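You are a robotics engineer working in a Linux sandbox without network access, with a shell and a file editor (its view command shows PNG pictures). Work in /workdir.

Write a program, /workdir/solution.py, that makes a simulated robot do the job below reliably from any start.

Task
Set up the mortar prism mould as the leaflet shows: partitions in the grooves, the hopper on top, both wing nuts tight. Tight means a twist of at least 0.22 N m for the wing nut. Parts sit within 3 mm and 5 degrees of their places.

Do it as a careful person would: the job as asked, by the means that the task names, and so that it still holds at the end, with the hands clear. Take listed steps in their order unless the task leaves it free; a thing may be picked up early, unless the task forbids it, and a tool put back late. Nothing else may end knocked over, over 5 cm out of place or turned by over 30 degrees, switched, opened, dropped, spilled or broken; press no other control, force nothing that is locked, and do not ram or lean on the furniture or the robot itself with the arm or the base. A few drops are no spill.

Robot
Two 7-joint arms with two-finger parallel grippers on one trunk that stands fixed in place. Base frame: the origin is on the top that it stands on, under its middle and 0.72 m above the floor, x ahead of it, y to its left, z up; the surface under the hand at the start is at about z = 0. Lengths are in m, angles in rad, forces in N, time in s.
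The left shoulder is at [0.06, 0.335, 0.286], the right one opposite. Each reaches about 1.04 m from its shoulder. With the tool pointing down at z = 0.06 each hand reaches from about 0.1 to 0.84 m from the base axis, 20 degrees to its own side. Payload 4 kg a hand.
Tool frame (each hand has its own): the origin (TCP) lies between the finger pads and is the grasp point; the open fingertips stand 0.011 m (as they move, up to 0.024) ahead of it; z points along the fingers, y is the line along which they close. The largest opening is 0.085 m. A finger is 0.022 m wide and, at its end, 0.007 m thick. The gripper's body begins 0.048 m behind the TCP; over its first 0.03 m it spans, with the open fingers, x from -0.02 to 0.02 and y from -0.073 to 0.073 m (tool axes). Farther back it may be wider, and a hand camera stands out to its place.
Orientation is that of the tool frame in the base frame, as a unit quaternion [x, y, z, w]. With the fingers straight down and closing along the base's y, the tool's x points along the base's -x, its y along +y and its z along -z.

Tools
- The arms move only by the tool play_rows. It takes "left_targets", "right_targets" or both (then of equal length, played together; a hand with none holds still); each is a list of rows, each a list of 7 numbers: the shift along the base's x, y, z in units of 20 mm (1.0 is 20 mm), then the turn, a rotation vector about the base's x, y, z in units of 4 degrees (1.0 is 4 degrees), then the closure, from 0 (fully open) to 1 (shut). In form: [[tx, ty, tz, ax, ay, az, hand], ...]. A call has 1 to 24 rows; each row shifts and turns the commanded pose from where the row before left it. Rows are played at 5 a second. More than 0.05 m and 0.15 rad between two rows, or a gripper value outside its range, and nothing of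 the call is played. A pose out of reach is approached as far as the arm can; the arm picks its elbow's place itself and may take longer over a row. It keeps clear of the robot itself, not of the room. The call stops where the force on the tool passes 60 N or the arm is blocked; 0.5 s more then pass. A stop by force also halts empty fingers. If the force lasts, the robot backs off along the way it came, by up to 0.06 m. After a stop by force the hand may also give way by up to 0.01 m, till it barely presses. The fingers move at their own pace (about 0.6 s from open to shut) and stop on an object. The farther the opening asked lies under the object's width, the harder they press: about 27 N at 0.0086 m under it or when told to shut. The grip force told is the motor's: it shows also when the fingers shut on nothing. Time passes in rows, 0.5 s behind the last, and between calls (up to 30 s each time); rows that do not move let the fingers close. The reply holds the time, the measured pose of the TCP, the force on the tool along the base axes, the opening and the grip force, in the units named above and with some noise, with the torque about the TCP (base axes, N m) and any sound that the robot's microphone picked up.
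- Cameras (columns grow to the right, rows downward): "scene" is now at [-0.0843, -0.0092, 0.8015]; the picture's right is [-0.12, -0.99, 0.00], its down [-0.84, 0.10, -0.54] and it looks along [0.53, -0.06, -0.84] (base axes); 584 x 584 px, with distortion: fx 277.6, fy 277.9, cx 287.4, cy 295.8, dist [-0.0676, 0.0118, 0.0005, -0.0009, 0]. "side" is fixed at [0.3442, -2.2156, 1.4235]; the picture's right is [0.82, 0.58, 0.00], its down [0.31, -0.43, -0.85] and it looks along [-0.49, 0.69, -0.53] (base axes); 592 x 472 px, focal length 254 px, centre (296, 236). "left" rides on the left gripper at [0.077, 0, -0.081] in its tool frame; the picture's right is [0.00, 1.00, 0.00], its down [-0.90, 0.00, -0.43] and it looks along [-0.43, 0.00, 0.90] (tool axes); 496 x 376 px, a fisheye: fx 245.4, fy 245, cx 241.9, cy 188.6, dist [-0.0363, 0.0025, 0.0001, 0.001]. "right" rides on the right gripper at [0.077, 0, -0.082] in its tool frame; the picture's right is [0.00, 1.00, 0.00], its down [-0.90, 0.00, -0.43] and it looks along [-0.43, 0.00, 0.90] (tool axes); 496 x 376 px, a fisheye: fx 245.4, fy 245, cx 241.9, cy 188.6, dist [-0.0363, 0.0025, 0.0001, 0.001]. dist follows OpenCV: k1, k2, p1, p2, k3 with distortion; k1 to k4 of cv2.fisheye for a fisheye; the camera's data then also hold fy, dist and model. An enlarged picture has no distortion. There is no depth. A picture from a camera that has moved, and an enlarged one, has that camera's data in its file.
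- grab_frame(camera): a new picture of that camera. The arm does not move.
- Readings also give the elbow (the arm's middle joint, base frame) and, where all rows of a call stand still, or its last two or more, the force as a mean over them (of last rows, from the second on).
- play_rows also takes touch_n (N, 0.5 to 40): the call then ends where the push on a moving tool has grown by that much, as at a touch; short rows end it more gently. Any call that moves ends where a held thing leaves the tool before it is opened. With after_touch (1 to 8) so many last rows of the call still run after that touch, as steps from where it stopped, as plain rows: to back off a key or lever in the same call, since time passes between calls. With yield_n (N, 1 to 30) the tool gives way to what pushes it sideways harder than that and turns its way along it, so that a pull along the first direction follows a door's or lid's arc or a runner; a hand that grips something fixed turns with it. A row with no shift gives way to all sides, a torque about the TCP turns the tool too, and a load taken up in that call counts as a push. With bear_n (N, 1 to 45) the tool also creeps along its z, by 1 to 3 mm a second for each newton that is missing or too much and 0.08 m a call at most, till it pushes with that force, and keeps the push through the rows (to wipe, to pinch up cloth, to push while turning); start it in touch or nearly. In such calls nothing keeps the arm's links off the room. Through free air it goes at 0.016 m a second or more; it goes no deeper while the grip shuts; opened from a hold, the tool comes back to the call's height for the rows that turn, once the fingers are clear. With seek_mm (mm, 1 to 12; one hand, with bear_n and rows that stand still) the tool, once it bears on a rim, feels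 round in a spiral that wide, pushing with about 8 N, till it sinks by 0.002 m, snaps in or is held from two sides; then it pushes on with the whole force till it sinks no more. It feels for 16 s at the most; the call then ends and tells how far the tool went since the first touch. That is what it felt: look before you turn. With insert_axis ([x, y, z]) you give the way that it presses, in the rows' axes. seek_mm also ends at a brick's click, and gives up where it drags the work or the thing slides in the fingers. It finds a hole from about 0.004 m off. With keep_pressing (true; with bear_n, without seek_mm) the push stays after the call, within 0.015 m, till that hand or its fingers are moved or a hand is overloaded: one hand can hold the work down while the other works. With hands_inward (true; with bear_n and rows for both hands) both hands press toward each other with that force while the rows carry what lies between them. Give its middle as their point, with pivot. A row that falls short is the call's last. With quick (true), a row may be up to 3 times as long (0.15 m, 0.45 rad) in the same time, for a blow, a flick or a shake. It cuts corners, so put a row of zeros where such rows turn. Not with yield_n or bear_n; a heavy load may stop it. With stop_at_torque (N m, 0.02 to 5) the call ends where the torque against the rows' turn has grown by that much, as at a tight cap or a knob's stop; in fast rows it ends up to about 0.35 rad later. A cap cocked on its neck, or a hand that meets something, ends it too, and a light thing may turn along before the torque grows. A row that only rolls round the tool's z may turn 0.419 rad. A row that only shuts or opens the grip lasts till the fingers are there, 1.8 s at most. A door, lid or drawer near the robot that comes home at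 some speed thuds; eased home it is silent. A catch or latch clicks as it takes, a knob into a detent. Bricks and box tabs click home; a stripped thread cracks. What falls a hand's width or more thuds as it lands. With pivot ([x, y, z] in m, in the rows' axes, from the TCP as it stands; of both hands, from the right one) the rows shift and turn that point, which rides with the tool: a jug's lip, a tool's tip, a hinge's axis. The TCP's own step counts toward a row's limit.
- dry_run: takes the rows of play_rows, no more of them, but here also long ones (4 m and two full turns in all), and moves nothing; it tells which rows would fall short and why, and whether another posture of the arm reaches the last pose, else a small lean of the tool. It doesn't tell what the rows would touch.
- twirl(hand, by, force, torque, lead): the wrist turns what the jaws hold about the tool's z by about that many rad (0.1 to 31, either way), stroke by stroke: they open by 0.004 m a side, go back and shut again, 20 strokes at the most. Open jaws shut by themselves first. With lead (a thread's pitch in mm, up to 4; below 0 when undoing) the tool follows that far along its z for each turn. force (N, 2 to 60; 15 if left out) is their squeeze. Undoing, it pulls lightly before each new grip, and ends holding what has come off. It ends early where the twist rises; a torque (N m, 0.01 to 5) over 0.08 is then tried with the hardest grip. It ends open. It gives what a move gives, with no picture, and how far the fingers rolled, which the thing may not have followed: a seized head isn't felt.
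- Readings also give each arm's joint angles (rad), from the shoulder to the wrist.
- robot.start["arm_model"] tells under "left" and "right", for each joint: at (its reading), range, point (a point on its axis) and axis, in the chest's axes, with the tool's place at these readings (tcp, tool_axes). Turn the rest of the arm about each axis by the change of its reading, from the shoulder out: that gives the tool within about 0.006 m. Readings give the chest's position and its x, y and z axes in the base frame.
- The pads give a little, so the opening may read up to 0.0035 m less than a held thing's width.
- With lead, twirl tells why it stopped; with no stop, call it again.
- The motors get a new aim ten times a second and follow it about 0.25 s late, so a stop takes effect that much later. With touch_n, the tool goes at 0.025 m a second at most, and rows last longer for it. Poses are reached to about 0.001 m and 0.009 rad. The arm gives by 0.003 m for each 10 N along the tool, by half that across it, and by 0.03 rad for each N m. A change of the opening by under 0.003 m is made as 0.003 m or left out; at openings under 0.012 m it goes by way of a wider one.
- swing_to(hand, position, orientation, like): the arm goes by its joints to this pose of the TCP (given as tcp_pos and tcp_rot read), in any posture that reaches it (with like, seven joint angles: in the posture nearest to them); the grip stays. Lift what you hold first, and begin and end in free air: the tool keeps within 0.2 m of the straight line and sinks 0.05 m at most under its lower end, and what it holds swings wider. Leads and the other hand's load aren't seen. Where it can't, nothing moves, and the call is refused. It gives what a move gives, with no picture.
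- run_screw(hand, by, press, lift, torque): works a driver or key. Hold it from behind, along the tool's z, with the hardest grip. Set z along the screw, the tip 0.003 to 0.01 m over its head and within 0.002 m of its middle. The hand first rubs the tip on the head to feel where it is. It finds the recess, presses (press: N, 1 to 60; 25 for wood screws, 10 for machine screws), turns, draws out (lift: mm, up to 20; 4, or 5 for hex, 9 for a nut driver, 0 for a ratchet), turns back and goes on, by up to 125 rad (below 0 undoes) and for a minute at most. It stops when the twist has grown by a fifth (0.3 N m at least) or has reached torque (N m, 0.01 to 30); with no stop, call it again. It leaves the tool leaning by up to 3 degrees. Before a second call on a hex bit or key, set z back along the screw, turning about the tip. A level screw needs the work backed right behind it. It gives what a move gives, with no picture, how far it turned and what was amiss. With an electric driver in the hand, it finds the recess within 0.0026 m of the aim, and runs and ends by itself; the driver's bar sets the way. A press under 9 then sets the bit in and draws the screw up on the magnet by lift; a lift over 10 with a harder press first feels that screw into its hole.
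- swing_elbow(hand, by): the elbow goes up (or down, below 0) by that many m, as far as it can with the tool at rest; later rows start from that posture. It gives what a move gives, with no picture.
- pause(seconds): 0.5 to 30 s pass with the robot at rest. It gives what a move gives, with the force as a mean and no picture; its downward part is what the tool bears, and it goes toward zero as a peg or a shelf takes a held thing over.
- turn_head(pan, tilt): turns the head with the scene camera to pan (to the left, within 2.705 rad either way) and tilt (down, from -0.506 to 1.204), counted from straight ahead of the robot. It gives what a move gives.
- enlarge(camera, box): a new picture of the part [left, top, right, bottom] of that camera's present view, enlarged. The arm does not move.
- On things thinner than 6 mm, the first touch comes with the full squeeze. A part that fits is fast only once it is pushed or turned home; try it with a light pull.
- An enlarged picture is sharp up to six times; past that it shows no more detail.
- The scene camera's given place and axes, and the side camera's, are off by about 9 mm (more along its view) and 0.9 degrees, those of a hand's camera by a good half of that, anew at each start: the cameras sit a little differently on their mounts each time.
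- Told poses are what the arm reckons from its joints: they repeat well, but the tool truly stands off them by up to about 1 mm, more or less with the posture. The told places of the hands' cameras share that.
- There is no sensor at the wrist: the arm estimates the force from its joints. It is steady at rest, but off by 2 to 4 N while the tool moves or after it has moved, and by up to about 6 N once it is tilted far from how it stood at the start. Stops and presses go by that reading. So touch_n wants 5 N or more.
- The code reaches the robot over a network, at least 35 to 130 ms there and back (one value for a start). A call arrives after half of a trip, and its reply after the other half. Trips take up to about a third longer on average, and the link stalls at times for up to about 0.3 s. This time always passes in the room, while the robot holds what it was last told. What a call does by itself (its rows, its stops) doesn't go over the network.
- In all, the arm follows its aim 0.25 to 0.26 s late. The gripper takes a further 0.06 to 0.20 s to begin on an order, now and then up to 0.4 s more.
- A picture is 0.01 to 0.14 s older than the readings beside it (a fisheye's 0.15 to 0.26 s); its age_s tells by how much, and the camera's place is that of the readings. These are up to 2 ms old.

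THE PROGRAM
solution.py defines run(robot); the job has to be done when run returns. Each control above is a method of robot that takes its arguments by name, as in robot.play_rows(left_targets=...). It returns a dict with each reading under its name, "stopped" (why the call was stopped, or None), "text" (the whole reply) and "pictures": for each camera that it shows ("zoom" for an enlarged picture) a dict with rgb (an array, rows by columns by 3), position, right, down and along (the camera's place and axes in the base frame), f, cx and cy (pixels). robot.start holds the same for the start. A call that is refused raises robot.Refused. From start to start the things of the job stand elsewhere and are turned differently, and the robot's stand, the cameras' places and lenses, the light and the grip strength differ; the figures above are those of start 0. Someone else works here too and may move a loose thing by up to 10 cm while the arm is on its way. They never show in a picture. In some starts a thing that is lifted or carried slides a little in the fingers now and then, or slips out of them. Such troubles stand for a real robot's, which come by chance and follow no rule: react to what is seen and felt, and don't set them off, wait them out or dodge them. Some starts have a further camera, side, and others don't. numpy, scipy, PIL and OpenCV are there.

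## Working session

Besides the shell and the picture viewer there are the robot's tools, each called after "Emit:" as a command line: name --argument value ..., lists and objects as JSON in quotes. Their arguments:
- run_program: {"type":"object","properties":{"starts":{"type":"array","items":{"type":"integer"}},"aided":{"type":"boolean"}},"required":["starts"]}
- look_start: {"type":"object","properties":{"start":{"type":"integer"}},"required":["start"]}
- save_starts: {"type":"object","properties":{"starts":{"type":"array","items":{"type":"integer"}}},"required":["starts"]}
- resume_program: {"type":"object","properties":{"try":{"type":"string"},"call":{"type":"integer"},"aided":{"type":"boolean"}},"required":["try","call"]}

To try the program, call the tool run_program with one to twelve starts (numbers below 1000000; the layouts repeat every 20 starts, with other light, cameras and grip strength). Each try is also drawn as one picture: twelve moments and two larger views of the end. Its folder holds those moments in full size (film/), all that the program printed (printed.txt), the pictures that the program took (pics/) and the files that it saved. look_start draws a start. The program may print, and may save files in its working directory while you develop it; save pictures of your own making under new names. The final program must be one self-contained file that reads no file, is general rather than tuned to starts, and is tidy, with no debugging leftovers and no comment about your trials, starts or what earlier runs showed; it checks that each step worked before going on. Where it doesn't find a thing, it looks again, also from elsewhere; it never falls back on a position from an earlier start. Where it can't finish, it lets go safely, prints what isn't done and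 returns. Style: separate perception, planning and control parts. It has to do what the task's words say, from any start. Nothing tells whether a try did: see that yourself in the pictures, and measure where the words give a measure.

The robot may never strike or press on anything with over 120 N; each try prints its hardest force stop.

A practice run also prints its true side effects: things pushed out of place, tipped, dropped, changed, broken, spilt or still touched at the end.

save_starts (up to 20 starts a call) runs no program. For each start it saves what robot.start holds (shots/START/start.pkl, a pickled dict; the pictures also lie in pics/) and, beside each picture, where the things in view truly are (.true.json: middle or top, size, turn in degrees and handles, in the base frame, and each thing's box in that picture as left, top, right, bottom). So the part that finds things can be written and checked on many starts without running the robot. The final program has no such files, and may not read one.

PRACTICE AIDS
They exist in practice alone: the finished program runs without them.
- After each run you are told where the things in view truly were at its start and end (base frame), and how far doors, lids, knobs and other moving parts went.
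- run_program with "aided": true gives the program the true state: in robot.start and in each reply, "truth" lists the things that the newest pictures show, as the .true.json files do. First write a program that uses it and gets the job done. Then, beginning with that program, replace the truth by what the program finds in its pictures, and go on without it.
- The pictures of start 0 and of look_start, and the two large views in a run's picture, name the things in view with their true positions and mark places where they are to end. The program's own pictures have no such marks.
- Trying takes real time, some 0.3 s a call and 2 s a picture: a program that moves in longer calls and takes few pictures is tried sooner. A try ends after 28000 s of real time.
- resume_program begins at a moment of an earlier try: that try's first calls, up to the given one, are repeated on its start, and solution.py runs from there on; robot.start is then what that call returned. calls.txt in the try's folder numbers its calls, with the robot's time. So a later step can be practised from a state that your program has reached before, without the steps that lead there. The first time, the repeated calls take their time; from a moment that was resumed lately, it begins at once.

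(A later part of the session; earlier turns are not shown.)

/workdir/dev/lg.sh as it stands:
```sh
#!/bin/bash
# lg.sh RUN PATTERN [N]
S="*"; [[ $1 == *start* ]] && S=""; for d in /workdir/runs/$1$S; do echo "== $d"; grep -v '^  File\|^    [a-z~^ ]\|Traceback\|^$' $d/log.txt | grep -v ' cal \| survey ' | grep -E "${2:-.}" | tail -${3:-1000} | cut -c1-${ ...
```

```bash
cd /workdir/dev; cat src/w_skills.py
```

```text
# ======================================================================
# Control: handling the parts
# ======================================================================

TOUCH, PUSH = 9, 10
HOVER_HIGH, HOVER_LOW = 0.045, 0.012
TIGHT, SNUG, MOST_STROKES, CLEAR_OF_WINGS = 0.45, 2 * MM, 18, NUT_SPAN + 0.012
SEATED, DEEP_IN_GROOVES = 2.5 * MM, 0.012
PAD_FRICTION = 0.58
JAW_PLAY = 0.55  # how far the jaws can turn on a nut's hub till they meet its wings
GIVE = 0.15 * MM  # how far the arm gives sideways for each newton
AIM_OFFSETS = 0.7 * MM * np.array([(0, 0), (0, 0), (1, 1), (-1, -1), (1, -1), (-1, 1)])


def turned_since(start, tool):
    """How far a tool that points down has turned clockwise, within a stroke."""
    return wrap(yaw_of(start) - yaw_of(tool) - STROKE / 2) + STROKE / 2


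class Fitter(Cell):
    """Takes parts, lays them down and sets them into the mould."""

    def inspect(self, arm, thing):
        """The thing as the hand's camera shows it from close by."""
        arm.rest(1)
        found = recognise(arm.look(thing.points, margin=25), thing, self.scene.obstacles(thing))
        self.scene.replace(thing, found)
        if not found:
            raise Lost(f"the {thing.kind.name} is not where it was seen")
        return found

    def line_up(self, plan, choose):
        """Bring the hand before the thing, and plan anew for what it sees there till the plan holds."""
        arm = plan.arm
        self.park(arm.other)
        self.ease(arm)
        for _ in range(3):
            arm.set_opening(plan.pick.opening)
            self.go(arm, [backed(plan.pick.tool)], [plan.pick.tool])
            thing = self.inspect(arm, plan.thing)
            plan = choose(thing, [arm]) if thing.kind is plan.thing.kind else None
            if not plan or distance(backed(plan.pick.tool), arm.pose) < 0.015 > angle_between(plan.pick.tool, arm.pose) / 20:
                break
        return plan

    def grasp(self, plan):
        """Bring the jaws round the thing and close them. They may stop short, if that leaves a hold."""
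        arm, stance, grip, thing = plan.arm, plan.pick, plan.grip, plan.thing

        def shortfall():
            return (inverse(arm.pose) @ stance.tool)[2, 3]

        stopped = arm.move(backed(stance.tool, 0.008), 0.008, touch_n=TOUCH) or arm.move(stance.tool, 0.004, touch_n=TOUCH)
        if stopped and thing.kind in THICKNESS and not grip.across and shortfall() < grip.bite - 6 * MM:
            arm.set_opening(0)  # this rights a plate that leans
            arm.set_opening(grip.width + 5 * MM)
            stopped = arm.move(stance.tool, 0.004, touch_n=TOUCH)
        if stopped and shortfall() < grip.bite - (2 * MM if grip.across or thing.kind in SMALL_PARTS else 9 * MM):
            stopped = arm.move(backed(arm.pose, 1.5 * MM + tip_ahead(grip.width) - tip_ahead(arm.opening)))
        if stopped:
            self.release(arm, stance)
            raise Jammed(f"the jaws do not get round the {thing.kind.name}")
        self.close_on(arm, thing, grip, stance)

    def close_on(self, arm, thing, grip, stance):
        arm.set_opening(0)
        excess = arm.opening - grip.width
        if not -5 * MM < excess < 3 * MM:
            self.release(arm, stance)
            raise (Jammed if excess > 0 else Lost)(f"the jaws do not close on the {thing.kind.name} as planned")
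        arm.held = Held(thing.kind, grip, inverse(grip.tool))
        self.scene.replace(thing)

    def take_hold(self, plan):
        plan.arm.set_opening(plan.pick.opening)
        self.go(plan.arm, [backed(plan.pick.tool)], [plan.pick.tool])
        self.grasp(plan)

    def lift_out(self, arm, stance, thing):
        if arm.move(lifted(stance.tool, 0.02), 0.005, touch_n=17) or arm.move(lifted(stance.tool)):
            arm.move(stance.tool, 0.004, touch_n=TOUCH)
            self.release(arm, stance)
            self.scene.replace(None, thing)
            raise Jammed(f"the {thing.kind.name} does not come free")

    @staticmethod
    def draw_up(arm):
        """Raise the end of a jammed plate by a long, steady pull, no harder than the pads can hold."""
        start, idle, most = arm.pose, arm.force, PAD_FRICTION * arm.reading("grasp_force")
        for _ in range(80):
            load = arm.force - idle
            if most + load[2] > 0:
                arm.move(moved(arm.pose, (*GIVE * load[:2], np.clip((most + load[2]) / 3, 1.2, 4) * MM)))
            if idle[2] - arm.force[2] > 0.6 * most:
                arm.order("pause", seconds=20)
            say('   pull',round(distance(start,arm.pose)*1e3,1),arm.force-idle,round(most,1))
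            if distance(start, arm.pose) > 0.04:
                return

    def work_loose(self, plan):
        """Free a plate, which the arm holds by an end, from what jams it.

        The jaws stay round it on their way to its middle, lest it topple; they may drag it a little.
        """
        arm, grip = plan.arm, plan.grip
        self.draw_up(arm)
        arm.move(lifted(arm.pose, -0.07), 0.004, touch_n=TOUCH)
        middle = Grip(shift(-grip.contact[0, 3]) @ grip.contact, grip.bite, grip.width)
        thing = askew(plan.thing.kind, flat_pose(*arm.part[:2, 3], RACK_HEIGHT + 0.016, yaw_of(arm.part)))
        arm.held = None
        arm.set_opening(grip.width + 8 * MM)
        for _ in range(4):
            arm.move(thing.pose @ middle.tool, 0.005, touch_n=TOUCH)
            arm.rest(2)
            seen = recognise(arm.look(thing.points, margin=40), thing, self.scene.obstacles()) or thing
            along = (inverse(thing.frame) @ seen.frame)[0, 3]
            thing = askew(thing.kind, thing.pose @ shift(along))
            say('   slid',round(along*1e3,1),six(inverse(thing.pose@middle.tool)@arm.pose))
            if abs((inverse(thing.pose) @ arm.pose @ inverse(middle.tool))[0, 3]) < 6 * MM:
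                break
        stance = Stance(arm.pose, plan.pick.opening, backed)
        self.close_on(arm, thing, middle, stance)
        self.lift_out(arm, stance, thing)
        self.refit(arm, jolted=True)

    def refit(self, arm, points=(), jolted=False):
        """Look at the held part, and at further points, and note how the part sits in the jaws.

        A partition shows little but its top edge, so its end under the camera is looked at closely too.
        """
        arm.rest(2)
        kind = arm.held.kind
        views = [arm.look(np.vstack([apply(arm.part, kind.shape.points), *points]))]
        if kind is PARTITION:
            ends = apply(arm.part, lattice([-0.076, 0.076], [0], [-PLATE_HEIGHT / 2, PLATE_HEIGHT / 2]))
            views.append(arm.look(ends[[np.linalg.norm(ends - views[0].eye, axis=1).argmin()]]))
        fit = fit_held(views, kind, arm.part, arm.pose, self.scene.obstacles(), jolted)
        if fit.support > 0.4:
            arm.held.in_tool = inverse(arm.pose) @ fit.pose
        return views

    def release(self, arm, stance):
        arm.held = None
        arm.set_opening(stance.opening)
        arm.move(stance.way(arm.pose, 0.012), 0.004)
        arm.move(stance.way(arm.pose, APPROACH - 0.012))

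    def carry(self, arm, part, then):
        """Bring the held part to that pose."""
        if arm.held.kind in SMALL_PARTS and self.scene.steps[0][0].thing:
            for place in self.scene.way_round(arm.part[:3, 3], part[:3, 3]):
                with contextlib.suppress(Blocked):
                    self.go(arm, [arm.tool_for(pose(place + height * Z, part[:3, :3])) for height in (0.1, 0.14)])
        self.go(arm, [arm.tool_for(part)], then)

    def lay_down(self, plan):
        arm, goal = plan.arm, plan.place.tool @ inverse(plan.grip.tool)
        self.carry(arm, lifted(goal, HOVER_HIGH), [arm.tool_for(goal)])
        self.refit(arm)
        if not arm.move(arm.tool_for(lifted(goal, 0.006)), 0.008, touch_n=TOUCH):
            arm.move(arm.tool_for(lifted(goal, -0.001)), 0.002, touch_n=6)
        say('  down',six(arm.pose),arm.force,arm.opening)
        self.release(arm, plan.place)
        truth(self.link,plan.result.kind.name,plan.result.pose)
        self.scene.replace(None, plan.result)

    def let_go(self, arm):
        """Put away what the hand holds; where that cannot be done, lower it onto what is below and open."""
        if arm.held:
            with contextlib.suppress(Setback):
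                plan = Planner(self.scene, [arm]).putting_away(arm, standing(arm.held.kind, arm.part), arm.held.grip)
                if plan:
                    self.lay_down(plan)
        if arm.held:
            stance = Stance(arm.pose, arm.opening + 0.012, lifted)
            arm.held = None
            arm.move(lifted(arm.pose, 0.02 - arm.pose[2, 3]), 0.005, touch_n=TOUCH)
            self.release(arm, stance)
            raise Lost("a part had to be let go")

    def hand_over(self, giver):
        """Pass a plate that is held by its edges to the other hand, which takes it by its faces."""
        taker, planner = giver.other, Planner(self.scene, self.arms)
        offers = list(itertools.islice(planner.offers(giver), 2))
        self.go(giver, offers)
        for look in (True, False):
            plan = planner.taking_over(giver, giver.pose, giver.links())
            if not plan:
                raise Setback("the other hand cannot take the plate over")
            taker.set_opening(plan.pick.opening)
            self.go(taker, [backed(plan.pick.tool)])
            say('  offer',giver.side,six(giver.pose),giver.joints.round(1),taker.joints.round(1),six(plan.grip.tool))
            if look:
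                taker.rest(1)
                view = taker.look(apply(giver.part, giver.held.kind.shape.points))
                fit = fit_offered(view, giver.held.kind, giver.part, gripper_solids(giver.opening).at(giver.pose))
                if fit.support < 0.4:
                    raise Setback("the plate does not show in the hand that offers it")
                giver.held.in_tool = inverse(giver.pose) @ fit.pose
        self.grasp(plan)
        say('  taken',six(inverse(plan.pick.tool)@taker.pose),taker.force,giver.force)
        self.release(giver, Stance(giver.pose, PLATE_HEIGHT + 0.012, backed))
        self.park(giver)

    @staticmethod
    def lead_into_grooves(arm, entry):
        """Dip a partition's far end and nose it into its groove; then let the near end down, wagging it."""
        far = -np.sign(arm.pose[:3, 0] @ entry[:3, 0])
        corner = shift(far * PARTITION_SIZE[0] / 2, 0, -PLATE_HEIGHT / 2)

        def tool(ahead, aside, depth, dip, wag):
            there = shift(far * ahead * MM, aside * MM, -depth * MM) @ turn(Z, wag * DEG) @ turn(Y, far * dip * DEG)
            return arm.tool_for(entry @ corner @ there @ inverse(corner))

        waves = np.sin(np.arange(1, 21) * np.pi / 4)
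        arm.play([tool(-6, 0, depth, dip, 0) for depth, dip in ((-3, 0), (-3, 0), (1, 1.6), (6, 3.3), (6, 3.3))]
                 + [tool(ahead, 2 * wave, 6, 3.3, 0) for ahead, wave in zip(np.linspace(-3, 2, 16), waves)])
        say('   nosed',six(inverse(entry)@arm.part),arm.force,arm.reading('moment'))
        arm.play([tool(2, 0, 6, dip, 0.9 * wave) for dip, wave in zip(np.linspace(2.2, 0, 20), waves)] + [tool(0, 0, 8, 0, 0)] * 2)

    def lower_into(self, arm, slot, goal, offset):
        """Aim by pictures of both the part and the mould, and lower the part. Returns the goal as they show it."""
        kind = slot.kind
        arm.move(arm.tool_for(lifted(goal, slot.depth + HOVER_LOW)))
        views = self.refit(arm, [apply(lifted(goal, by), kind.shape.points) for by in (0, -0.05 * (kind is NUT))])
        frame = fit_mould(views, self.scene, arm.base_frame, kind.shape.solids.at(arm.part))
        seen = frame @ inverse(arm.base_frame) @ goal
        goal = seen @ shift(*offset)
        if kind is PARTITION:
            self.lead_into_grooves(arm, lifted(goal, slot.depth))
            say('   felt',six(inverse(lifted(goal, slot.depth))@arm.part),arm.force,arm.reading('moment')); truth(self.link,'partition',arm.part)
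        else:
            arm.move(arm.tool_for(lifted(goal, slot.depth + 0.003)))

        def press_down():
            """Lower the part for as long as it sinks; the rubbing of a groove can feel like a touch."""
            for _ in range(5):
                before = arm.part[2, 3]
                arm.move(lifted(arm.pose, goal[2, 3] - before - 0.004), 0.004, touch_n=7)
                if arm.part[2, 3] < goal[2, 3] + SEATED or before - arm.part[2, 3] < 1.5 * MM:
                    break
            return arm.part[2, 3] - goal[2, 3]

        if SEATED < press_down() < slot.depth + 0.004 and kind is not PARTITION:
            say('   seek from', round((arm.part[2, 3] - goal[2, 3])*1e3,1))
            arm.rest(2, bear_n=PUSH, seek_mm=3, insert_axis=[0, 0, -1])
            press_down()
        return seen

    def insert(self, arm, slot, goal):
        """Set the held part into its slot. A partition that misses its grooves swings, and has to be grasped anew."""
        goal = arm.base_frame @ inverse(self.scene.base.frame) @ goal
        tool = arm.tool_for(goal)
        self.carry(arm, lifted(goal, slot.depth + HOVER_HIGH), [tool, *stroke(tool) * (slot.kind is NUT)])
        self.refit(arm)
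        for offset in AIM_OFFSETS[:1 if slot.kind is PARTITION else None]:
            seen = self.lower_into(arm, slot, goal, offset)
            height = arm.part[2, 3] - seen[2, 3]
            if height < (DEEP_IN_GROOVES if slot.kind is PARTITION else SEATED):
                return seen
            arm.move(lifted(arm.pose, slot.depth + HOVER_HIGH - height), 0.01)
            self.refit(arm, jolted=True)
        raise Setback(f"the {slot.kind.name} does not go in")

    def confirm(self, arm, slot, part):
        """Look at a part that was let go in its slot, and note it there if it sits right. Returns its pose as seen."""
        scene = self.scene
        arm.rest(1)
        views = [arm.look(apply(part, slot.kind.shape.points), margin=25)]
        seat = arm.base_frame @ inverse(scene.base.frame) @ scene.seat(slot)
        guesses = [flat_pose(*seat[:2, 3], part[2, 3] if slot.kind is NUT else seat[2, 3], yaw_of(part)), part]
        if slot.kind is NUT:
            guesses += [guesses[0] @ turn(Z, yaw * DEG) for yaw in range(-45, 46, 15)]
        slot.thing = None
        slot.thing, seen = find_seated(views, scene, arm.base_frame, slot, guesses)
        if not slot.thing:
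            raise Lost(f"the {slot.kind.name} does not sit right")
        return seen

    @staticmethod
    def start_thread(arm, stud):
        """Give the held nut its first half turn, about the stud."""
        tool = inverse(stud) @ arm.pose
        arm.play([stud @ turn(Z, -angle) @ tool for angle in np.linspace(0, STROKE, 25)[1:]], stop_at_torque=0.3)
        say('started',arm.pose[:3,3],arm.opening,arm.force,arm.reading('moment'))

    @staticmethod
    def pull_tight(arm, start):
        """Turn the nut in the jaws by half a turn at the most, trying the twist wherever it rises. Is it tight?"""
        idle = arm.twist
        for _ in range(12):
            stopped = arm.roll(STROKE - turned_since(start, arm.pose), 0.13, stop_at_torque=0.3)
            for _ in range(8 if stopped else 0):
                arm.roll(0.025)
                say('   twist',round(turned_since(start,arm.pose)/DEG,1),arm.opening,arm.twist,idle)
                if min(arm.twist, arm.twist - idle) > TIGHT:
                    return True
            if turned_since(start, arm.pose) > STROKE - 0.1:
                break
        return False

    def turn_down(self, arm, tool, free, most):
        """Turn a nut by half turns, the `free` ones briskly; the jaws stay at one height, and the nut sinks between them.

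        Returns the angle turned, and whether the nut is tight.
        """
        total, tight = 0.0, False
        for count in range(most):
            if count:
                arm.set_opening(CLEAR_OF_WINGS)
                arm.play([tool @ turn(Z, angle) for angle in np.linspace(STROKE, 0, 11)[1:]])
            arm.set_opening(0)
            if count < free:
                arm.roll(STROKE, stop_at_torque=TIGHT)
            else:
                tight = self.pull_tight(arm, tool)
            turned = turned_since(tool, arm.pose)
            say('stroke',count,free,tool[:3,3]*1e3,round(turned/DEG),arm.opening,arm.force,arm.reading('moment'))
            total += turned
            if tight or turned < STROKE - 0.1:
                break
            tool = moved(tool, GIVE / 2 * arm.force * (1, 1, 0))
        return total, tight

    def screw_down(self, plan, partner):
        """Run a nut down its stud and tighten it.

        A nut that bears alone would lever the hopper up, so it stops short of its sleeve till its partner is down too.
        """
        arm, slot, tool = plan.arm, plan.slot, plan.pick.tool
        self.park(arm.other)
        arm.set_opening(CLEAR_OF_WINGS)
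        self.go(arm, [backed(tool)], [tool, *stroke(tool)])
        nut = self.confirm(arm, slot, arm.base_frame @ inverse(self.scene.base.frame) @ slot.thing.pose)
        tool = min((flat_pose(*nut[:2, 3], SLEEVE_TOP, yaw_of(nut) + yaw) @ plan.grip.tool for yaw in (0, np.pi)),
                   key=lambda T: angle_between(T, tool))
        stance = Stance(tool, CLEAR_OF_WINGS, lifted)
        if arm.move(backed(tool, 0.03)) or arm.move(tool, 0.005, touch_n=TOUCH):
            self.release(arm, stance)
            raise Lost("the jaws do not get round the wing nut")
        free = int((slot.gap - 0.6 * MM) / (PITCH * STROKE / (2 * np.pi)))
        turned, tight = self.turn_down(arm, tool, free, MOST_STROKES if partner.gap < SNUG else free)
        partner.tight &= turned < JAW_PLAY + 0.35
        nut = arm.pose @ inverse(plan.grip.tool)
        self.release(arm, stance)
        self.confirm(arm, slot, nut)
        truth(self.link,'nut');truth(self.link,'sleeve')
        slot.tight = tight and slot.gap < SNUG
        if tight and not slot.tight:
            raise Setback("a wing nut binds above its sleeve")

    def perform(self, plan):
        arm = plan.arm
        self.take_hold(plan)
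        self.lift_out(arm, plan.pick, plan.thing)
        if not plan.place:
            return self.hand_over(arm)
        if not plan.slot:
            return self.lay_down(plan)
        goal = self.insert(arm, plan.slot, plan.place.tool @ inverse(plan.grip.tool))
        if plan.slot.kind is NUT:
            self.start_thread(arm, goal)
        part = arm.part
        self.release(arm, plan.place)
        self.confirm(arm, plan.slot, part)
```

```bash
cd /workdir/dev; cat src/t_control.py; cat hooks.py inject.py stress1.py vw.py t7.py; ./lg.sh 055_start102 . 30; ./lg.sh 055_start106 . 30
```

```text
# ======================================================================
# Control: one arm with its gripper and camera
# ======================================================================

STRETCH = 9


class Setback(Exception):
    """A step did not go as planned."""


class Refused(Setback):
    """The robot refuses a call."""


class Blocked(Setback):
    """An arm finds no clear way."""


class Lost(Setback):
    """A part is not where it was thought to be."""


class Jammed(Lost):
    """The jaws cannot get round a part, or it does not come free."""


class Link:
    """The connection to the robot, with its newest readings."""

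    def __init__(self, robot):
        self.robot, self.readings = robot, dict(robot.start)

    def call(self, name, **arguments):
        try:
            reply = getattr(self.robot, name)(**arguments)
        except self.robot.Refused as refusal:
            raise Refused(f"{name} was refused: {refusal}") from None
        self.readings.update(reply)
        return reply


class Held:
    """A part in the jaws: its pose in the tool frame, and the least opening that still holds it."""

    def __init__(self, kind, grip, in_tool):
        self.kind, self.grip, self.in_tool = kind, grip, in_tool
        self.least = 0.6 * THICKNESS.get(kind, grip.width) - 2 * MM


class Arm:
    def __init__(self, link, side):
        self.link, self.side = link, side
        start = link.robot.start
        chest = pose(start["chest position"], np.array(start["chest axes"]).T)
        self.kinematics = Kinematics(start["arm_model"][side], chest)
        self.mount = Mount()
        self.lens = View(start["pictures"][side], Mount())
        self.lens_in_tool = inverse(self.pose) @ self.lens.told
        self.closure = 1 - min(self.opening / FULL_OPENING, 1)
        self.held, self.other, self.parked_body, self.base_frame = None, None, None, None

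    def reading(self, name):
        return self.link.readings[f"{self.side}_{name}"]

    @property
    def pose(self):
        return pose(self.reading("tcp_pos"), Rotation.from_quat(self.reading("tcp_rot")).as_matrix())

    @property
    def joints(self):
        return np.array(self.reading("joint angles"))

    @property
    def opening(self):
        return float(np.clip(self.reading("opening"), 0, FULL_OPENING))

    @property
    def force(self):
        return np.array(self.reading("ft_force"))

    @property
    def twist(self):
        return self.reading("moment")[2]

    @property
    def part(self):
        """The pose of the held part."""
        return self.pose @ self.held.in_tool

    def tool_for(self, part):
        """The tool pose that brings the held part to that pose."""
        return part @ inverse(self.held.in_tool)

    def rows_to(self, poses):
        rows, last = [], self.pose
        for T in poses:
            rows.append([*(T[:3, 3] - last[:3, 3]) / 0.02, *rotation_between(last, T) / (4 * DEG), self.closure])
            last = T
        return [[float(v) for v in row] for row in rows]

    def order(self, name, **arguments):
        """One call that moves this arm. Returns why it stopped early, if it did."""
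        stopped = self.link.call(name, **arguments)["stopped"]
        for arm in (self, self.other):
            if arm.held and arm.opening < arm.held.least:
                name, arm.held = arm.held.kind.name, None
                raise Lost(f"the {name} slipped out of the jaws")
        return stopped

    def play(self, poses, **options):
        """Lead the tool through the poses. A held part that only shifts in the jaws does not end the move."""
        jolts = 0
        while poses:
            poses = straight(self.pose, poses[0], step=0.048, turn_step=0.145) + poses[1:]
            part, poses = poses[:24], poses[24:]
            stopped = self.order("play_rows", **{f"{self.side}_targets": self.rows_to(part)}, **options)
            if stopped and "left the tool" in stopped and jolts < 5:
                reached = np.argmin([distance(T, self.pose) + 0.1 * angle_between(T, self.pose) for T in part])
                poses, jolts = part[reached:] + poses, jolts + 1
            elif stopped:
                return stopped
        return None

    def set_opening(self, opening):
        self.closure = float(np.clip(1 - opening / FULL_OPENING, 0, 1))
        self.rest(1)

    def rest(self, rows=2, **options):
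        still = [[0.0] * 6 + [self.closure]] * rows
        return self.order("play_rows", **{f"{self.side}_targets": still}, **options)

    def move(self, goal, step=0.03, **options):
        return self.play(straight(self.pose, goal, step=step), **options)

    def roll(self, angle, step=0.27, **options):
        """Turn the tool about its own z."""
        angles = np.linspace(0, angle, int(np.ceil(abs(angle) / step)) + 1)[1:]
        return self.play([self.pose @ turn(Z, a) for a in angles], **options)

    def travel(self, poses, still_clear):
        """Play the poses stretch by stretch, as long as the rest is clear from the posture that the arm has come to."""
        for i in range(0, len(poses), STRETCH):
            if i and not still_clear(poses[i:]):
                return False
            stopped = self.play(poses[i:i + STRETCH])
            if stopped:
                raise Setback(f"the {self.side} arm was stopped: {stopped}")
        return True

    def swing(self, T, joints):
        stopped = self.order("swing_to", hand=self.side, position=T[:3, 3].tolist(), like=joints.tolist(),
                             orientation=Rotation.from_matrix(T[:3, :3]).as_quat().tolist())
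        if stopped and "left the tool" not in stopped:
            raise Setback(f"the {self.side} arm was stopped: {stopped}")
        return not stopped

    def links(self):
        """The arm from its foot to its wrist, as spheres."""
        centres, radii, _ = link_spheres(self.kinematics, self.joints[None])
        x, y, z = self.kinematics.shoulder
        return Spheres(centres[0], radii) + Spheres(lattice([x], [y], np.linspace(0.03, z, 7)), 0.05)

    def hand(self):
        """The hand and what it holds, as spheres in the tool frame."""
        load = self.held.kind.spheres.at(self.held.in_tool) if self.held else Spheres()
        return gripper_spheres(round(self.opening, 3)) + load

    def body(self):
        return self.links() + self.hand().at(self.pose)

    def view(self, picture):
        return View(picture, self.mount, gripper_solids(self.opening).at(self.pose), self.links() + self.other.body())

    def look_around(self):
        """A whole picture from the hand's camera."""
        return self.view(self.link.call("grab_frame", camera=self.side)["pictures"][self.side])

    def look(self, points, margin=8):
        """An enlarged picture of the points from the hand's camera."""
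        pixels = self.lens.project(points, self.pose @ self.lens_in_tool @ self.mount.error)
        size = np.array([self.lens.width, self.lens.height])
        pixels = np.clip(pixels, 0, size)
        low, high = pixels.min(axis=0) - margin, pixels.max(axis=0) + margin
        half = np.clip((high - low).max() / 2, 42, 170)
        middle = np.clip((low + high) / 2, half, size - half)
        frame = [int(v) for v in (*(middle - half), *(middle + half))]
        picture = self.link.call("enlarge", camera=self.side, box=frame)["pictures"]["zoom"]
        return self.view(picture)


import pickle, time, traceback
STRICT=False; LIMIT=1900
np.set_printoptions(precision=4,suppress=True,linewidth=200)
def six(T): return np.r_[T[:3,3]*1000,Rotation.from_matrix(T[:3,:3]).as_rotvec()/DEG].round(1)
LOG=open('log.txt','w'); NOW={'t':0,'n':0,'p':0}
def say(*a): print('%4d p%d %.0fs'%(NOW['n'],NOW['p'],NOW['t']),*a,file=LOG,flush=True)
def truth(link,name,near=None):
    if 'truth' in link.robot.start:
        t=[x for x in link.call('grab_frame',camera='scene')['truth'] if name in x['name']]
        if near is not None: t=sorted(t,key=lambda x:np.linalg.norm(x['centre']-near[:3,3]))[:1]
        say('     truth',[(x['centre'],x['yaw'],x.get('tilt')) for x in t],'' if near is None else near[:3,3])
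_call=Link.call
def call(self,name,**k):
    NOW['n']+=1
    if NOW['t']>LIMIT: raise RuntimeError('time')
    r=_call(self,name,**k); NOW['t']=r.get('time_s',NOW['t']); NOW['p']+=name in('grab_frame','enlarge')
    NOW.setdefault('truth',{}).update({(NOW['p'],i):x for i,x in enumerate(r.get('truth') or [])} if name=='grab_frame' else {})
    extra=[l[:130] for l in r.get('text','').split('\n') if l and not l.startswith(('left','right','chest','head','time_s','picture')) and 'as much as was asked' not in l]
    if extra and name not in('grab_frame','enlarge'): say('  !',name,*extra)
    return r
Link.call=call
def slim(v): return dict(rgb=v.rgb,told=v.told,f=v.f,centre=v.centre,model=v.model,dist=v.dist,blinds=(v.blinds.poses,v.blinds.halves,v.blinds.rounds),arms=(v.arms.centres,v.arms.radii),error=v.mount.error,mount=id(v.mount))
def slim_thing(t): return ((BASE,*PARTS).index(t.kind),*((t.kind.rests.index(t.rest),t.frame) if t.rest in t.kind.rests else (-1,t.pose)),t.score,t.ground)
def fat_thing(a,b,*c): k=(BASE,*PARTS)[a]; return Thing(k,k.rests[b],*c) if b>=0 else askew(k,*c[:2])
def keep(name,views,**k): pickle.dump(dict(views=[slim(v) for v in views],**k),open('v%03d_%s.pkl'%(NOW['p'],name),'wb'))
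def wrap_fn(owner,name,after):
    f=owner[name] if isinstance(owner,dict) else getattr(owner,name)
    def g(*a,**k):
        r=f(*a,**k); after(r,*a); return r
    owner.__setitem__(name,g) if isinstance(owner,dict) else setattr(owner,name,g)
def th(t): return t and '%s %s (%.4f %.4f %.4f) %.0f s%.2f'%(t.kind.name,t.rest.name,*t.place,yaw_of(t.frame)/DEG,t.score)
def desc(p):
    if not p: return 'NONE'
    if not isinstance(p,Transfer): return type(p).__name__+' '+p.arm.side
    g=p.grip; return '%s %s pitch%.0f roll%.0f bite%.0f open%.0f c%.1f'%(p.arm.side,'-> '+th(p.result) if p.result else 'slot' if p.place else 'edges',np.arcsin(g.contact[0,2])/DEG,np.arcsin(p.pick.tool[2,1])/DEG,g.bite*1e3,p.pick.opening*1e3,p.cost)
wrap_fn(Arm,'swing',lambda r,a,T,q: say('  swing',a.side,a.pose[:3,3],a.joints.round(1)))
PRED={}; TRAILS=open('trails.pkl','wb')
def predicted(router,arm,route=None):
    if route is not None: PRED['q']=None if route.swings else router.trace(arm.joints[None],route.before)[0][0,-1]
    elif PRED['q'] is not None:
        e=arm.kinematics.forward(np.array([PRED['q'],arm.joints]))[1][:,3]
        if np.linalg.norm(e[0]-e[1])>0.03: say('   elbow off',e[1]-e[0],PRED['q'].round(2),arm.joints.round(2))
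_rows=Arm.rows_to
def rows_to(self,poses):
    pickle.dump((self.side,self.joints,self.pose,np.array(poses)),TRAILS); TRAILS.flush(); return _rows(self,poses)
Arm.rows_to=rows_to
wrap_fn(Cell,'calibrate',lambda r,c,a: say('cal',six(a.base_frame),round(c.scene.base.score,2),six(a.mount.error)))
def _parts(r,views,base,fixed,wanted,mishaps):
    say('survey','; '.join(th(t) for t in r)); pickle.dump(dict(truth=NOW.get('truth'),views=[slim(v) for v in views],base=base.frame,fixed=fixed.__dict__,mishaps=mishaps,wanted=[wanted[k] for k in PARTS]),open('survey%03d.pkl'%NOW['p'],'wb'))
wrap_fn(globals(),'find_parts',_parts)
def _rec(r,view,thing,others): say(' see',th(r),'was',six(inverse(thing.frame)@r.frame) if r else th(thing)); keep('see',[view],thing=slim_thing(thing),others=others.__dict__)
wrap_fn(globals(),'recognise',_rec)
def _held(r,view,kind,guess,tool,others,*a): say('  held',six(inverse(guess)@r.pose),round(r.support,2),r.count); keep('held',view,kind=kind.name,guess=guess,tool=tool,others=others.__dict__)
wrap_fn(globals(),'fit_held',_held)
def _off(r,view,kind,guess,others): say('  offered',six(inverse(guess)@r.pose),round(r.support,2),r.count); keep('offer',[view],kind=kind.name,guess=guess,others=others.__dict__)
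wrap_fn(globals(),'fit_offered',_off)
wrap_fn(globals(),'fit_mould',lambda r,view,scene,guess,o: say('  mould',six(inverse(guess)@r),'FAILED'*(r is guess)))
wrap_fn(Fitter,'line_up',lambda r,*a: say('PLAN',desc(r)))
wrap_fn(Fitter,'close_on',lambda r,f,a,*p: say('  grasp w=%.4f'%a.opening,a.reading('grasp_force')))
wrap_fn(Arm,'set_opening',lambda r,a,o: TRACE and say('  open',o,a.opening))
TRACE=False
wrap_fn(Fitter,'lower_into',lambda r,f,arm,slot,goal,o: say('  lowered',six(inverse(r)@arm.part),arm.force))
def self_link(arm): return arm.link
wrap_fn(globals(),'find_seated',lambda r,views,scene,frame,slot,g: keep('seated%d'%scene.slots.index(slot),views,frame=frame,guesses=g))
_misfit=misfit
def misfit(kind,part,seat):
    r=_misfit(kind,part,seat); say('  misfit',kind.name,(part[:3,3]-seat[:3,3])*1e3,'%.1f'%(r[1]/DEG)); return r
def checkpoint(f):
    sc=f.scene
    pickle.dump(dict(room=sc.room.__dict__,base=slim_thing(sc.base),things=[slim_thing(t) for t in sc.things],slots=[(s.seat,s.thing and slim_thing(s.thing)) for s in sc.slots],spots=(sc.spots,sc.elbow_room),arms=[(a.mount.error,a.base_frame,a.parked_body.__dict__) for a in f.arms],n=NOW['n']),open('state%04d.pkl'%NOW['n'],'wb'))
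def restore(f,path):
    d=pickle.load(open(path,'rb')); sc=f.scene
    sc.room=Solids(**d['room']); sc.base=fat_thing(*d['base']); sc.things=[fat_thing(*t) for t in d['things']]; sc.spots,sc.elbow_room=d['spots']; NOW['n']=d['n']
    for s,(seat,t) in zip(sc.slots,d['slots']): s.seat,s.thing=seat,t and fat_thing(*t)
    for a,(e,b,pb) in zip(f.arms,d['arms']): a.mount.error,a.base_frame,a.parked_body=e,b,Spheres(**pb)
_go=Cell.go
def go(self,arm,goals,then=()):
    try: _go(self,arm,goals,then)
    except Setback:
        pickle.dump(dict(side=arm.side,q=arm.joints,pose=arm.pose,goals=goals,then=then,solids=(BENCH+self.scene.obstacles()).__dict__,other=arm.other.body().__dict__,hand=arm.hand().__dict__),open('go%04d.pkl'%NOW['n'],'wb')); raise
Cell.go=go
_move=Job.move
def move(self,*a): checkpoint(self.fitter); say('----'); _move(self,*a)
Job.move=move
_run=run
def run(robot):
    try:
        for c in ('left','right','scene'):
            if c not in robot.start.setdefault('pictures',{}): robot.start['pictures'][c]=robot.grab_frame(camera=c)['pictures'][c]
        _run(robot); say('END')
    except Exception: say(traceback.format_exc())
INJECT={}; RNG=[np.random.default_rng(0)]
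_travel=Arm.travel
def travel(self,poses,still_clear):
    k=self.held and self.held.kind.name
    if k and INJECT.get(k) and len(poses)>2:
        INJECT[k]-=1; n=RNG[0].integers(0,len(poses)+1)
        if n: _travel(self,poses[:n],still_clear)
        say('INJECT',k,n,len(poses),six(self.part)); held,self.held=self.held,None
        self.set_opening(self.opening+.008); self.rest(2); self.held=held; self.set_opening(0)
    return _travel(self,poses,still_clear)
Arm.travel=travel
_survey=Cell.survey
def survey(self):
    _survey(self)
    if 'truth' in self.link.robot.start and self.scene.mishaps:
        seen={}
        for k,x in sorted(NOW['truth'].items()):
            if k[0]>NOW['p']-14 and 'roller' not in x['name'] and 'leaflet' not in x['name']: seen[(x['name'],tuple(np.round(x['centre'],2)))]=x
        for x in seen.values():
            t=min([t for t in self.scene.things+self.scene.assembled()[1:] if t.kind.name in x['name']],key=lambda t:np.linalg.norm(t.place-x['centre']),default=None)
            e=t and (t.place-x['centre']+(0,0,.014*(t.kind is HOPPER)))*1e3
            if t is None or np.abs(e[:2]).max()>5 or abs(e[2])>5+8*(t.kind is NUT) or x.get('tilt') and 'plate' in x['name']: say('  TRUE',x['name'],x['centre'],x['yaw'],x.get('tilt'),t and (t.rest.name,e.round()))
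Cell.survey=survey

INJECT.update({'hopper':1,'sleeve':1}); LIMIT=1800
def _no_tighten(self): raise RuntimeError('all placed')
Job.tighten=_no_tighten
_run0=run
def run(robot):
    RNG[0]=np.random.default_rng(int(np.asarray(robot.start['pictures']['scene']['rgb']).sum())); _run0(robot)
from dv import *
import sys
def vload(run,n):
    f=glob.glob(f'/workdir/runs/{run}/v{n:03d}_*.pkl')[0]; d=pickle.load(open(f,'rb')); d['views']=[unslim(v) for v in d.get('views') or [d['view']]]; d['view']=d['views'][0]; return d
def fat_thing(a,b,*c): k=(BASE,*PARTS)[a]; return Thing(k,k.rests[b],*c) if b>=0 else askew(k,*c[:2])
def kind_of(name): return [k for k in PARTS if k.name==name][0]
def state(run,n=None):
    fs=sorted(glob.glob(f'/workdir/runs/{run}/state*.pkl')); f=[f for f in fs if n is None or int(f[-8:-4])<=n][-1]
    d=pickle.load(open(f,'rb')); sc=Scene()
    sc.room=Solids(**d['room']); sc.base=fat_thing(*d['base']); sc.things=[fat_thing(*t) for t in d['things']]; sc.spots,sc.elbow_room=d['spots']
    for s,(seat,t) in zip(sc.slots,d['slots']): s.seat,s.thing=seat,t and fat_thing(*t)
    return sc,d
def out(ims,name='a'):
    h=max(i.shape[0] for i in ims); cv2.imwrite(f'/workdir/pics/{name}.png',np.hstack([np.pad(i,((0,h-i.shape[0]),(0,0),(0,0))) for i in ims])[...,::-1])
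from dv import *
from t2 import FakeLink
import sys,os
def cell(s):
    d=survey(s); st=start(s); L=FakeLink(st); arms=[Arm(L,h) for h in('left','right')]; arms[0].other,arms[1].other=arms[1],arms[0]
    sc=Scene(); sc.base=Thing(BASE,BASE.rests[0],d['base']); vs=d['views'][2:]
    f=f'/tmp/scene{s}.pkl'
    if not os.path.exists(f):
        m=BenchMap(vs); sc.room=m.room().grown(0.005); th=find_parts(vs,sc.base,sc.fixed(),sc.wanted(),[])
        sp=m.elbow_room(union(t.solids for t in th if t.kind in(HOPPER,SLEEVE,NUT)))
        pickle.dump((sc.room.__dict__,[(PARTS.index(t.kind),t.kind.rests.index(t.rest),t.frame,t.score,t.ground) for t in th],sp),open(f,'wb'))
    r,th,sp=pickle.load(open(f,'rb')); sc.room=Solids(**r); sc.things=[Thing(PARTS[a],PARTS[a].rests[b],*c) for a,b,*c in th]; sc.spots,sc.elbow_room=sp
    for a,sg in zip(arms,(1,-1)):
        T=flat_pose(sc.base.place[0],sc.base.place[1]+sg*.4,.3,0)@DOWN
        q=Router(a.kinematics,sc.room,Spheres([(9,9,9)],0),gripper_spheres(.085)).postures(T)[0]
        c,r,_=link_spheres(a.kinematics,q[None]); a.parked_body=Spheres(c[0],r)+gripper_spheres(.085).at(T)
    return sc,arms
def desc(p):
    g=p.grip; pit=np.arcsin(g.contact[0,2])/DEG; roll=np.arcsin(p.pick.tool[2,1])/DEG
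    return ('st(%.2f,%.2f)'%tuple(p.result.place[:2]) if p.result else '')+'%s%s'%(p.thing.kind.name[0],p.arm.side[0].upper())+(' p%.0f'%pit)*int(abs(pit)>1)+(' r%.0f'%roll)*int(abs(roll)>4)+(' b')*int(g.bite in(.014,.01) and p.thing.kind is not NUT)+(' x')*int(abs(g.contact[0,3])>.001)+(' c%.1f'%p.cost)*int(p.cost>3.5)
if __name__=='__main__':
  for s in map(int,sys.argv[1:]):
    sc,arms=cell(s); P=Planner(sc,arms); out=[]; t0=time.time()
    for t in list(sc.things):
        if t.kind in (SLEEVE,NUT) and not Planner(sc.when_due(t.kind),arms).graspable(t,2.5):
            p=P.staging(t,arms); out.append('early '+(desc(p) if p else 'NONE'))
            if p: sc.replace(t,p.result)
    for kind in PARTS:
        while sc.vacant(kind):
            cand=[t for t in sc.things if t.kind is kind]
            p=cheapest(P.into_slot(t) for t in cand) or next((p for p in (P.staging(t,arms) for t in cand if t.rest.name!='flat') if p),None)
            if not p: out.append('NONE '+kind.name); sc.replace(cand[0]); sl=sc.vacant(kind)[0]; sl.thing=standing(kind,sc.seat(sl)); continue
            out.append(desc(p)); sc.replace(p.thing,p.result)
            if not p.result: p.slot.thing=standing(kind,sc.seat(p.slot))
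    print(s,'%.0fs'%(time.time()-t0),'|'.join(out),flush=True)
== /workdir/runs/055_start102
 384 p107 737s   ! play_rows hardest press of base, trunk or arm so far: 69 N stops so far: 1
 386 p108 738s   ! play_rows hardest press of base, trunk or arm so far: 69 N stops so far: 1
 387 p108 739s   ! play_rows hardest press of base, trunk or arm so far: 69 N stops so far: 1
 388 p109 739s   ease [ 1.8 -0.   2.4  1.9  0.   1.2  0.5]
 389 p109 743s   ! swing_to hardest press of base, trunk or arm so far: 69 N stops so far: 1
 389 p109 743s   swing right [ 0.3327 -0.4736  0.28  ] [ 0.9  0.2  1.7  1.9 -0.3  1.2  0.9]
 390 p109 746s   ! play_rows hardest press of base, trunk or arm so far: 69 N stops so far: 1
 391 p109 749s   ! play_rows hardest press of base, trunk or arm so far: 69 N stops so far: 1
 392 p109 750s   ! play_rows hardest press of base, trunk or arm so far: 69 N stops so far: 1
 393 p109 751s   ! play_rows hardest press of base, trunk or arm so far: 69 N stops so far: 1
 395 p110 754s   ! play_rows hardest press of base, trunk or arm so far: 69 N stops so far: 1
 396 p110 755s   ! play_rows hardest press of base, trunk or arm so far: 69 N stops so far: 1
 398 p111 757s   ! play_rows hardest press of base, trunk or arm so far: 69 N stops so far: 1
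 399 p111 758s   ! play_rows hardest press of base, trunk or arm so far: 69 N stops so far: 1
 402 p113 766s   ! play_rows hardest press of base, trunk or arm so far: 69 N stops so far: 1
 403 p113 768s   ! play_rows hardest press of base, trunk or arm so far: 69 N stops so far: 1
 403 p113 768s    replan [ 1.028  0.195  0.576  1.695 -0.108  1.288  1.59 ]
 404 p113 774s   ! play_rows hardest press of base, trunk or arm so far: 69 N stops so far: 1
 404 p113 774s    replan [ 1.3    0.506  0.738  1.368 -0.333  1.391  0.333]
 405 p113 784s   ! play_rows hardest press of base, trunk or arm so far: 69 N stops so far: 1
 406 p113 787s   ! play_rows hardest press of base, trunk or arm so far: 69 N stops so far: 1
 407 p113 788s   ! play_rows hardest press of base, trunk or arm so far: 69 N stops so far: 1
 410 p115 790s   ! play_rows hardest press of base, trunk or arm so far: 69 N stops so far: 1
 411 p115 791s   ! play_rows hardest press of base, trunk or arm so far: 69 N stops so far: 1
 413 p116 793s   ! play_rows the left upper arm leant on something, up to 27 N hardest press of base, trunk or arm so far: 69 N stops so far: 2 stopped in row 5 (left han
 413 p116 793s SETBACK Setback('the left arm was stopped: stopped in row 5 (left hand): the arm was blocked (upper arm on something outside); the commanded pose is now th
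 413 p116 793s   ease [ 1.5 -0.1  1.2  2.   0.1  1.2 -0.4]
 414 p116 800s   ! swing_to the left upper arm leant on something, up to 11 N hardest press of base, trunk or arm so far: 69 N stops so far: 2
 414 p116 800s   swing left [0.3315 0.2678 0.2796] [-0.3 -0.  -0.5  2.  -0.   1.2 -0.2]
 414 p116 800s END
== /workdir/runs/055_start106
 268 p76 658s SETBACK Setback('the left arm was stopped: stopped in row 4 (left hand): the arm was blocked (upper arm on something outside); the commanded pose is now the
 269 p76 660s   ! play_rows hardest press of base, trunk or arm so far: 55 N stops so far: 3
 270 p76 663s   ! play_rows hardest press of base, trunk or arm so far: 55 N stops so far: 3
 271 p76 665s   ! play_rows hardest press of base, trunk or arm so far: 55 N stops so far: 3
 272 p76 666s   ! play_rows hardest press of base, trunk or arm so far: 55 N stops so far: 3
 274 p77 671s   ! play_rows hardest press of base, trunk or arm so far: 55 N stops so far: 3
 274 p77 671s    elbow off [-0.0473 -0.021   0.0476] [ 1.31  1.04  2.28  1.98 -0.76  1.89 -1.61] [ 1.43  0.9   2.18  1.99 -0.71  1.72 -1.77]
 275 p77 672s   ! play_rows hardest press of base, trunk or arm so far: 55 N stops so far: 3
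 277 p78 690s   ! play_rows hardest press of base, trunk or arm so far: 55 N stops so far: 3
 278 p78 692s   ! play_rows hardest press of base, trunk or arm so far: 55 N stops so far: 3
 279 p78 695s   ! play_rows hardest press of base, trunk or arm so far: 55 N stops so far: 3
 280 p78 697s   ! play_rows hardest press of base, trunk or arm so far: 55 N stops so far: 3
 281 p78 700s   ! play_rows hardest press of base, trunk or arm so far: 55 N stops so far: 3
 282 p78 702s   ! play_rows hardest press of base, trunk or arm so far: 55 N stops so far: 3
 283 p78 704s   ! play_rows hardest press of base, trunk or arm so far: 55 N stops so far: 3
 284 p78 704s   ! play_rows hardest press of base, trunk or arm so far: 55 N stops so far: 3
 287 p80 707s   ! play_rows hardest press of base, trunk or arm so far: 55 N stops so far: 3
 288 p80 710s   ! play_rows hardest press of base, trunk or arm so far: 55 N stops so far: 3
 289 p80 712s   ! play_rows hardest press of base, trunk or arm so far: 55 N stops so far: 3
 290 p80 712s   ! play_rows hardest press of base, trunk or arm so far: 55 N stops so far: 3
 293 p82 714s   ! play_rows hardest press of base, trunk or arm so far: 55 N stops so far: 3
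 294 p82 715s   ! play_rows hardest press of base, trunk or arm so far: 55 N stops so far: 3
 296 p83 717s   ! play_rows hardest press of base, trunk or arm so far: 55 N stops so far: 3
 297 p83 718s   ! play_rows hardest press of base, trunk or arm so far: 55 N stops so far: 3
 298 p84 718s   ease [ 1.2 -0.5  1.   2.1  0.4  1.3 -0.3]
 299 p84 722s   ! swing_to hardest press of base, trunk or arm so far: 55 N stops so far: 3
 299 p84 722s   swing right [ 0.2833 -0.4232  0.2803] [ 1.5  0.3  2.3  2.1 -0.2  1.3  0.8]
 300 p84 724s   ! play_rows the left upper arm leant on something, up to 59 N hardest press of base, trunk or arm so far: 56 N stops so far: 4 stopped in row 4 (left hand
 300 p84 724s SETBACK Setback('the left arm was stopped: stopped in row 4 (left hand): the arm was blocked (upper arm on something outside); the commanded pose is now the
 300 p84 724s END
```

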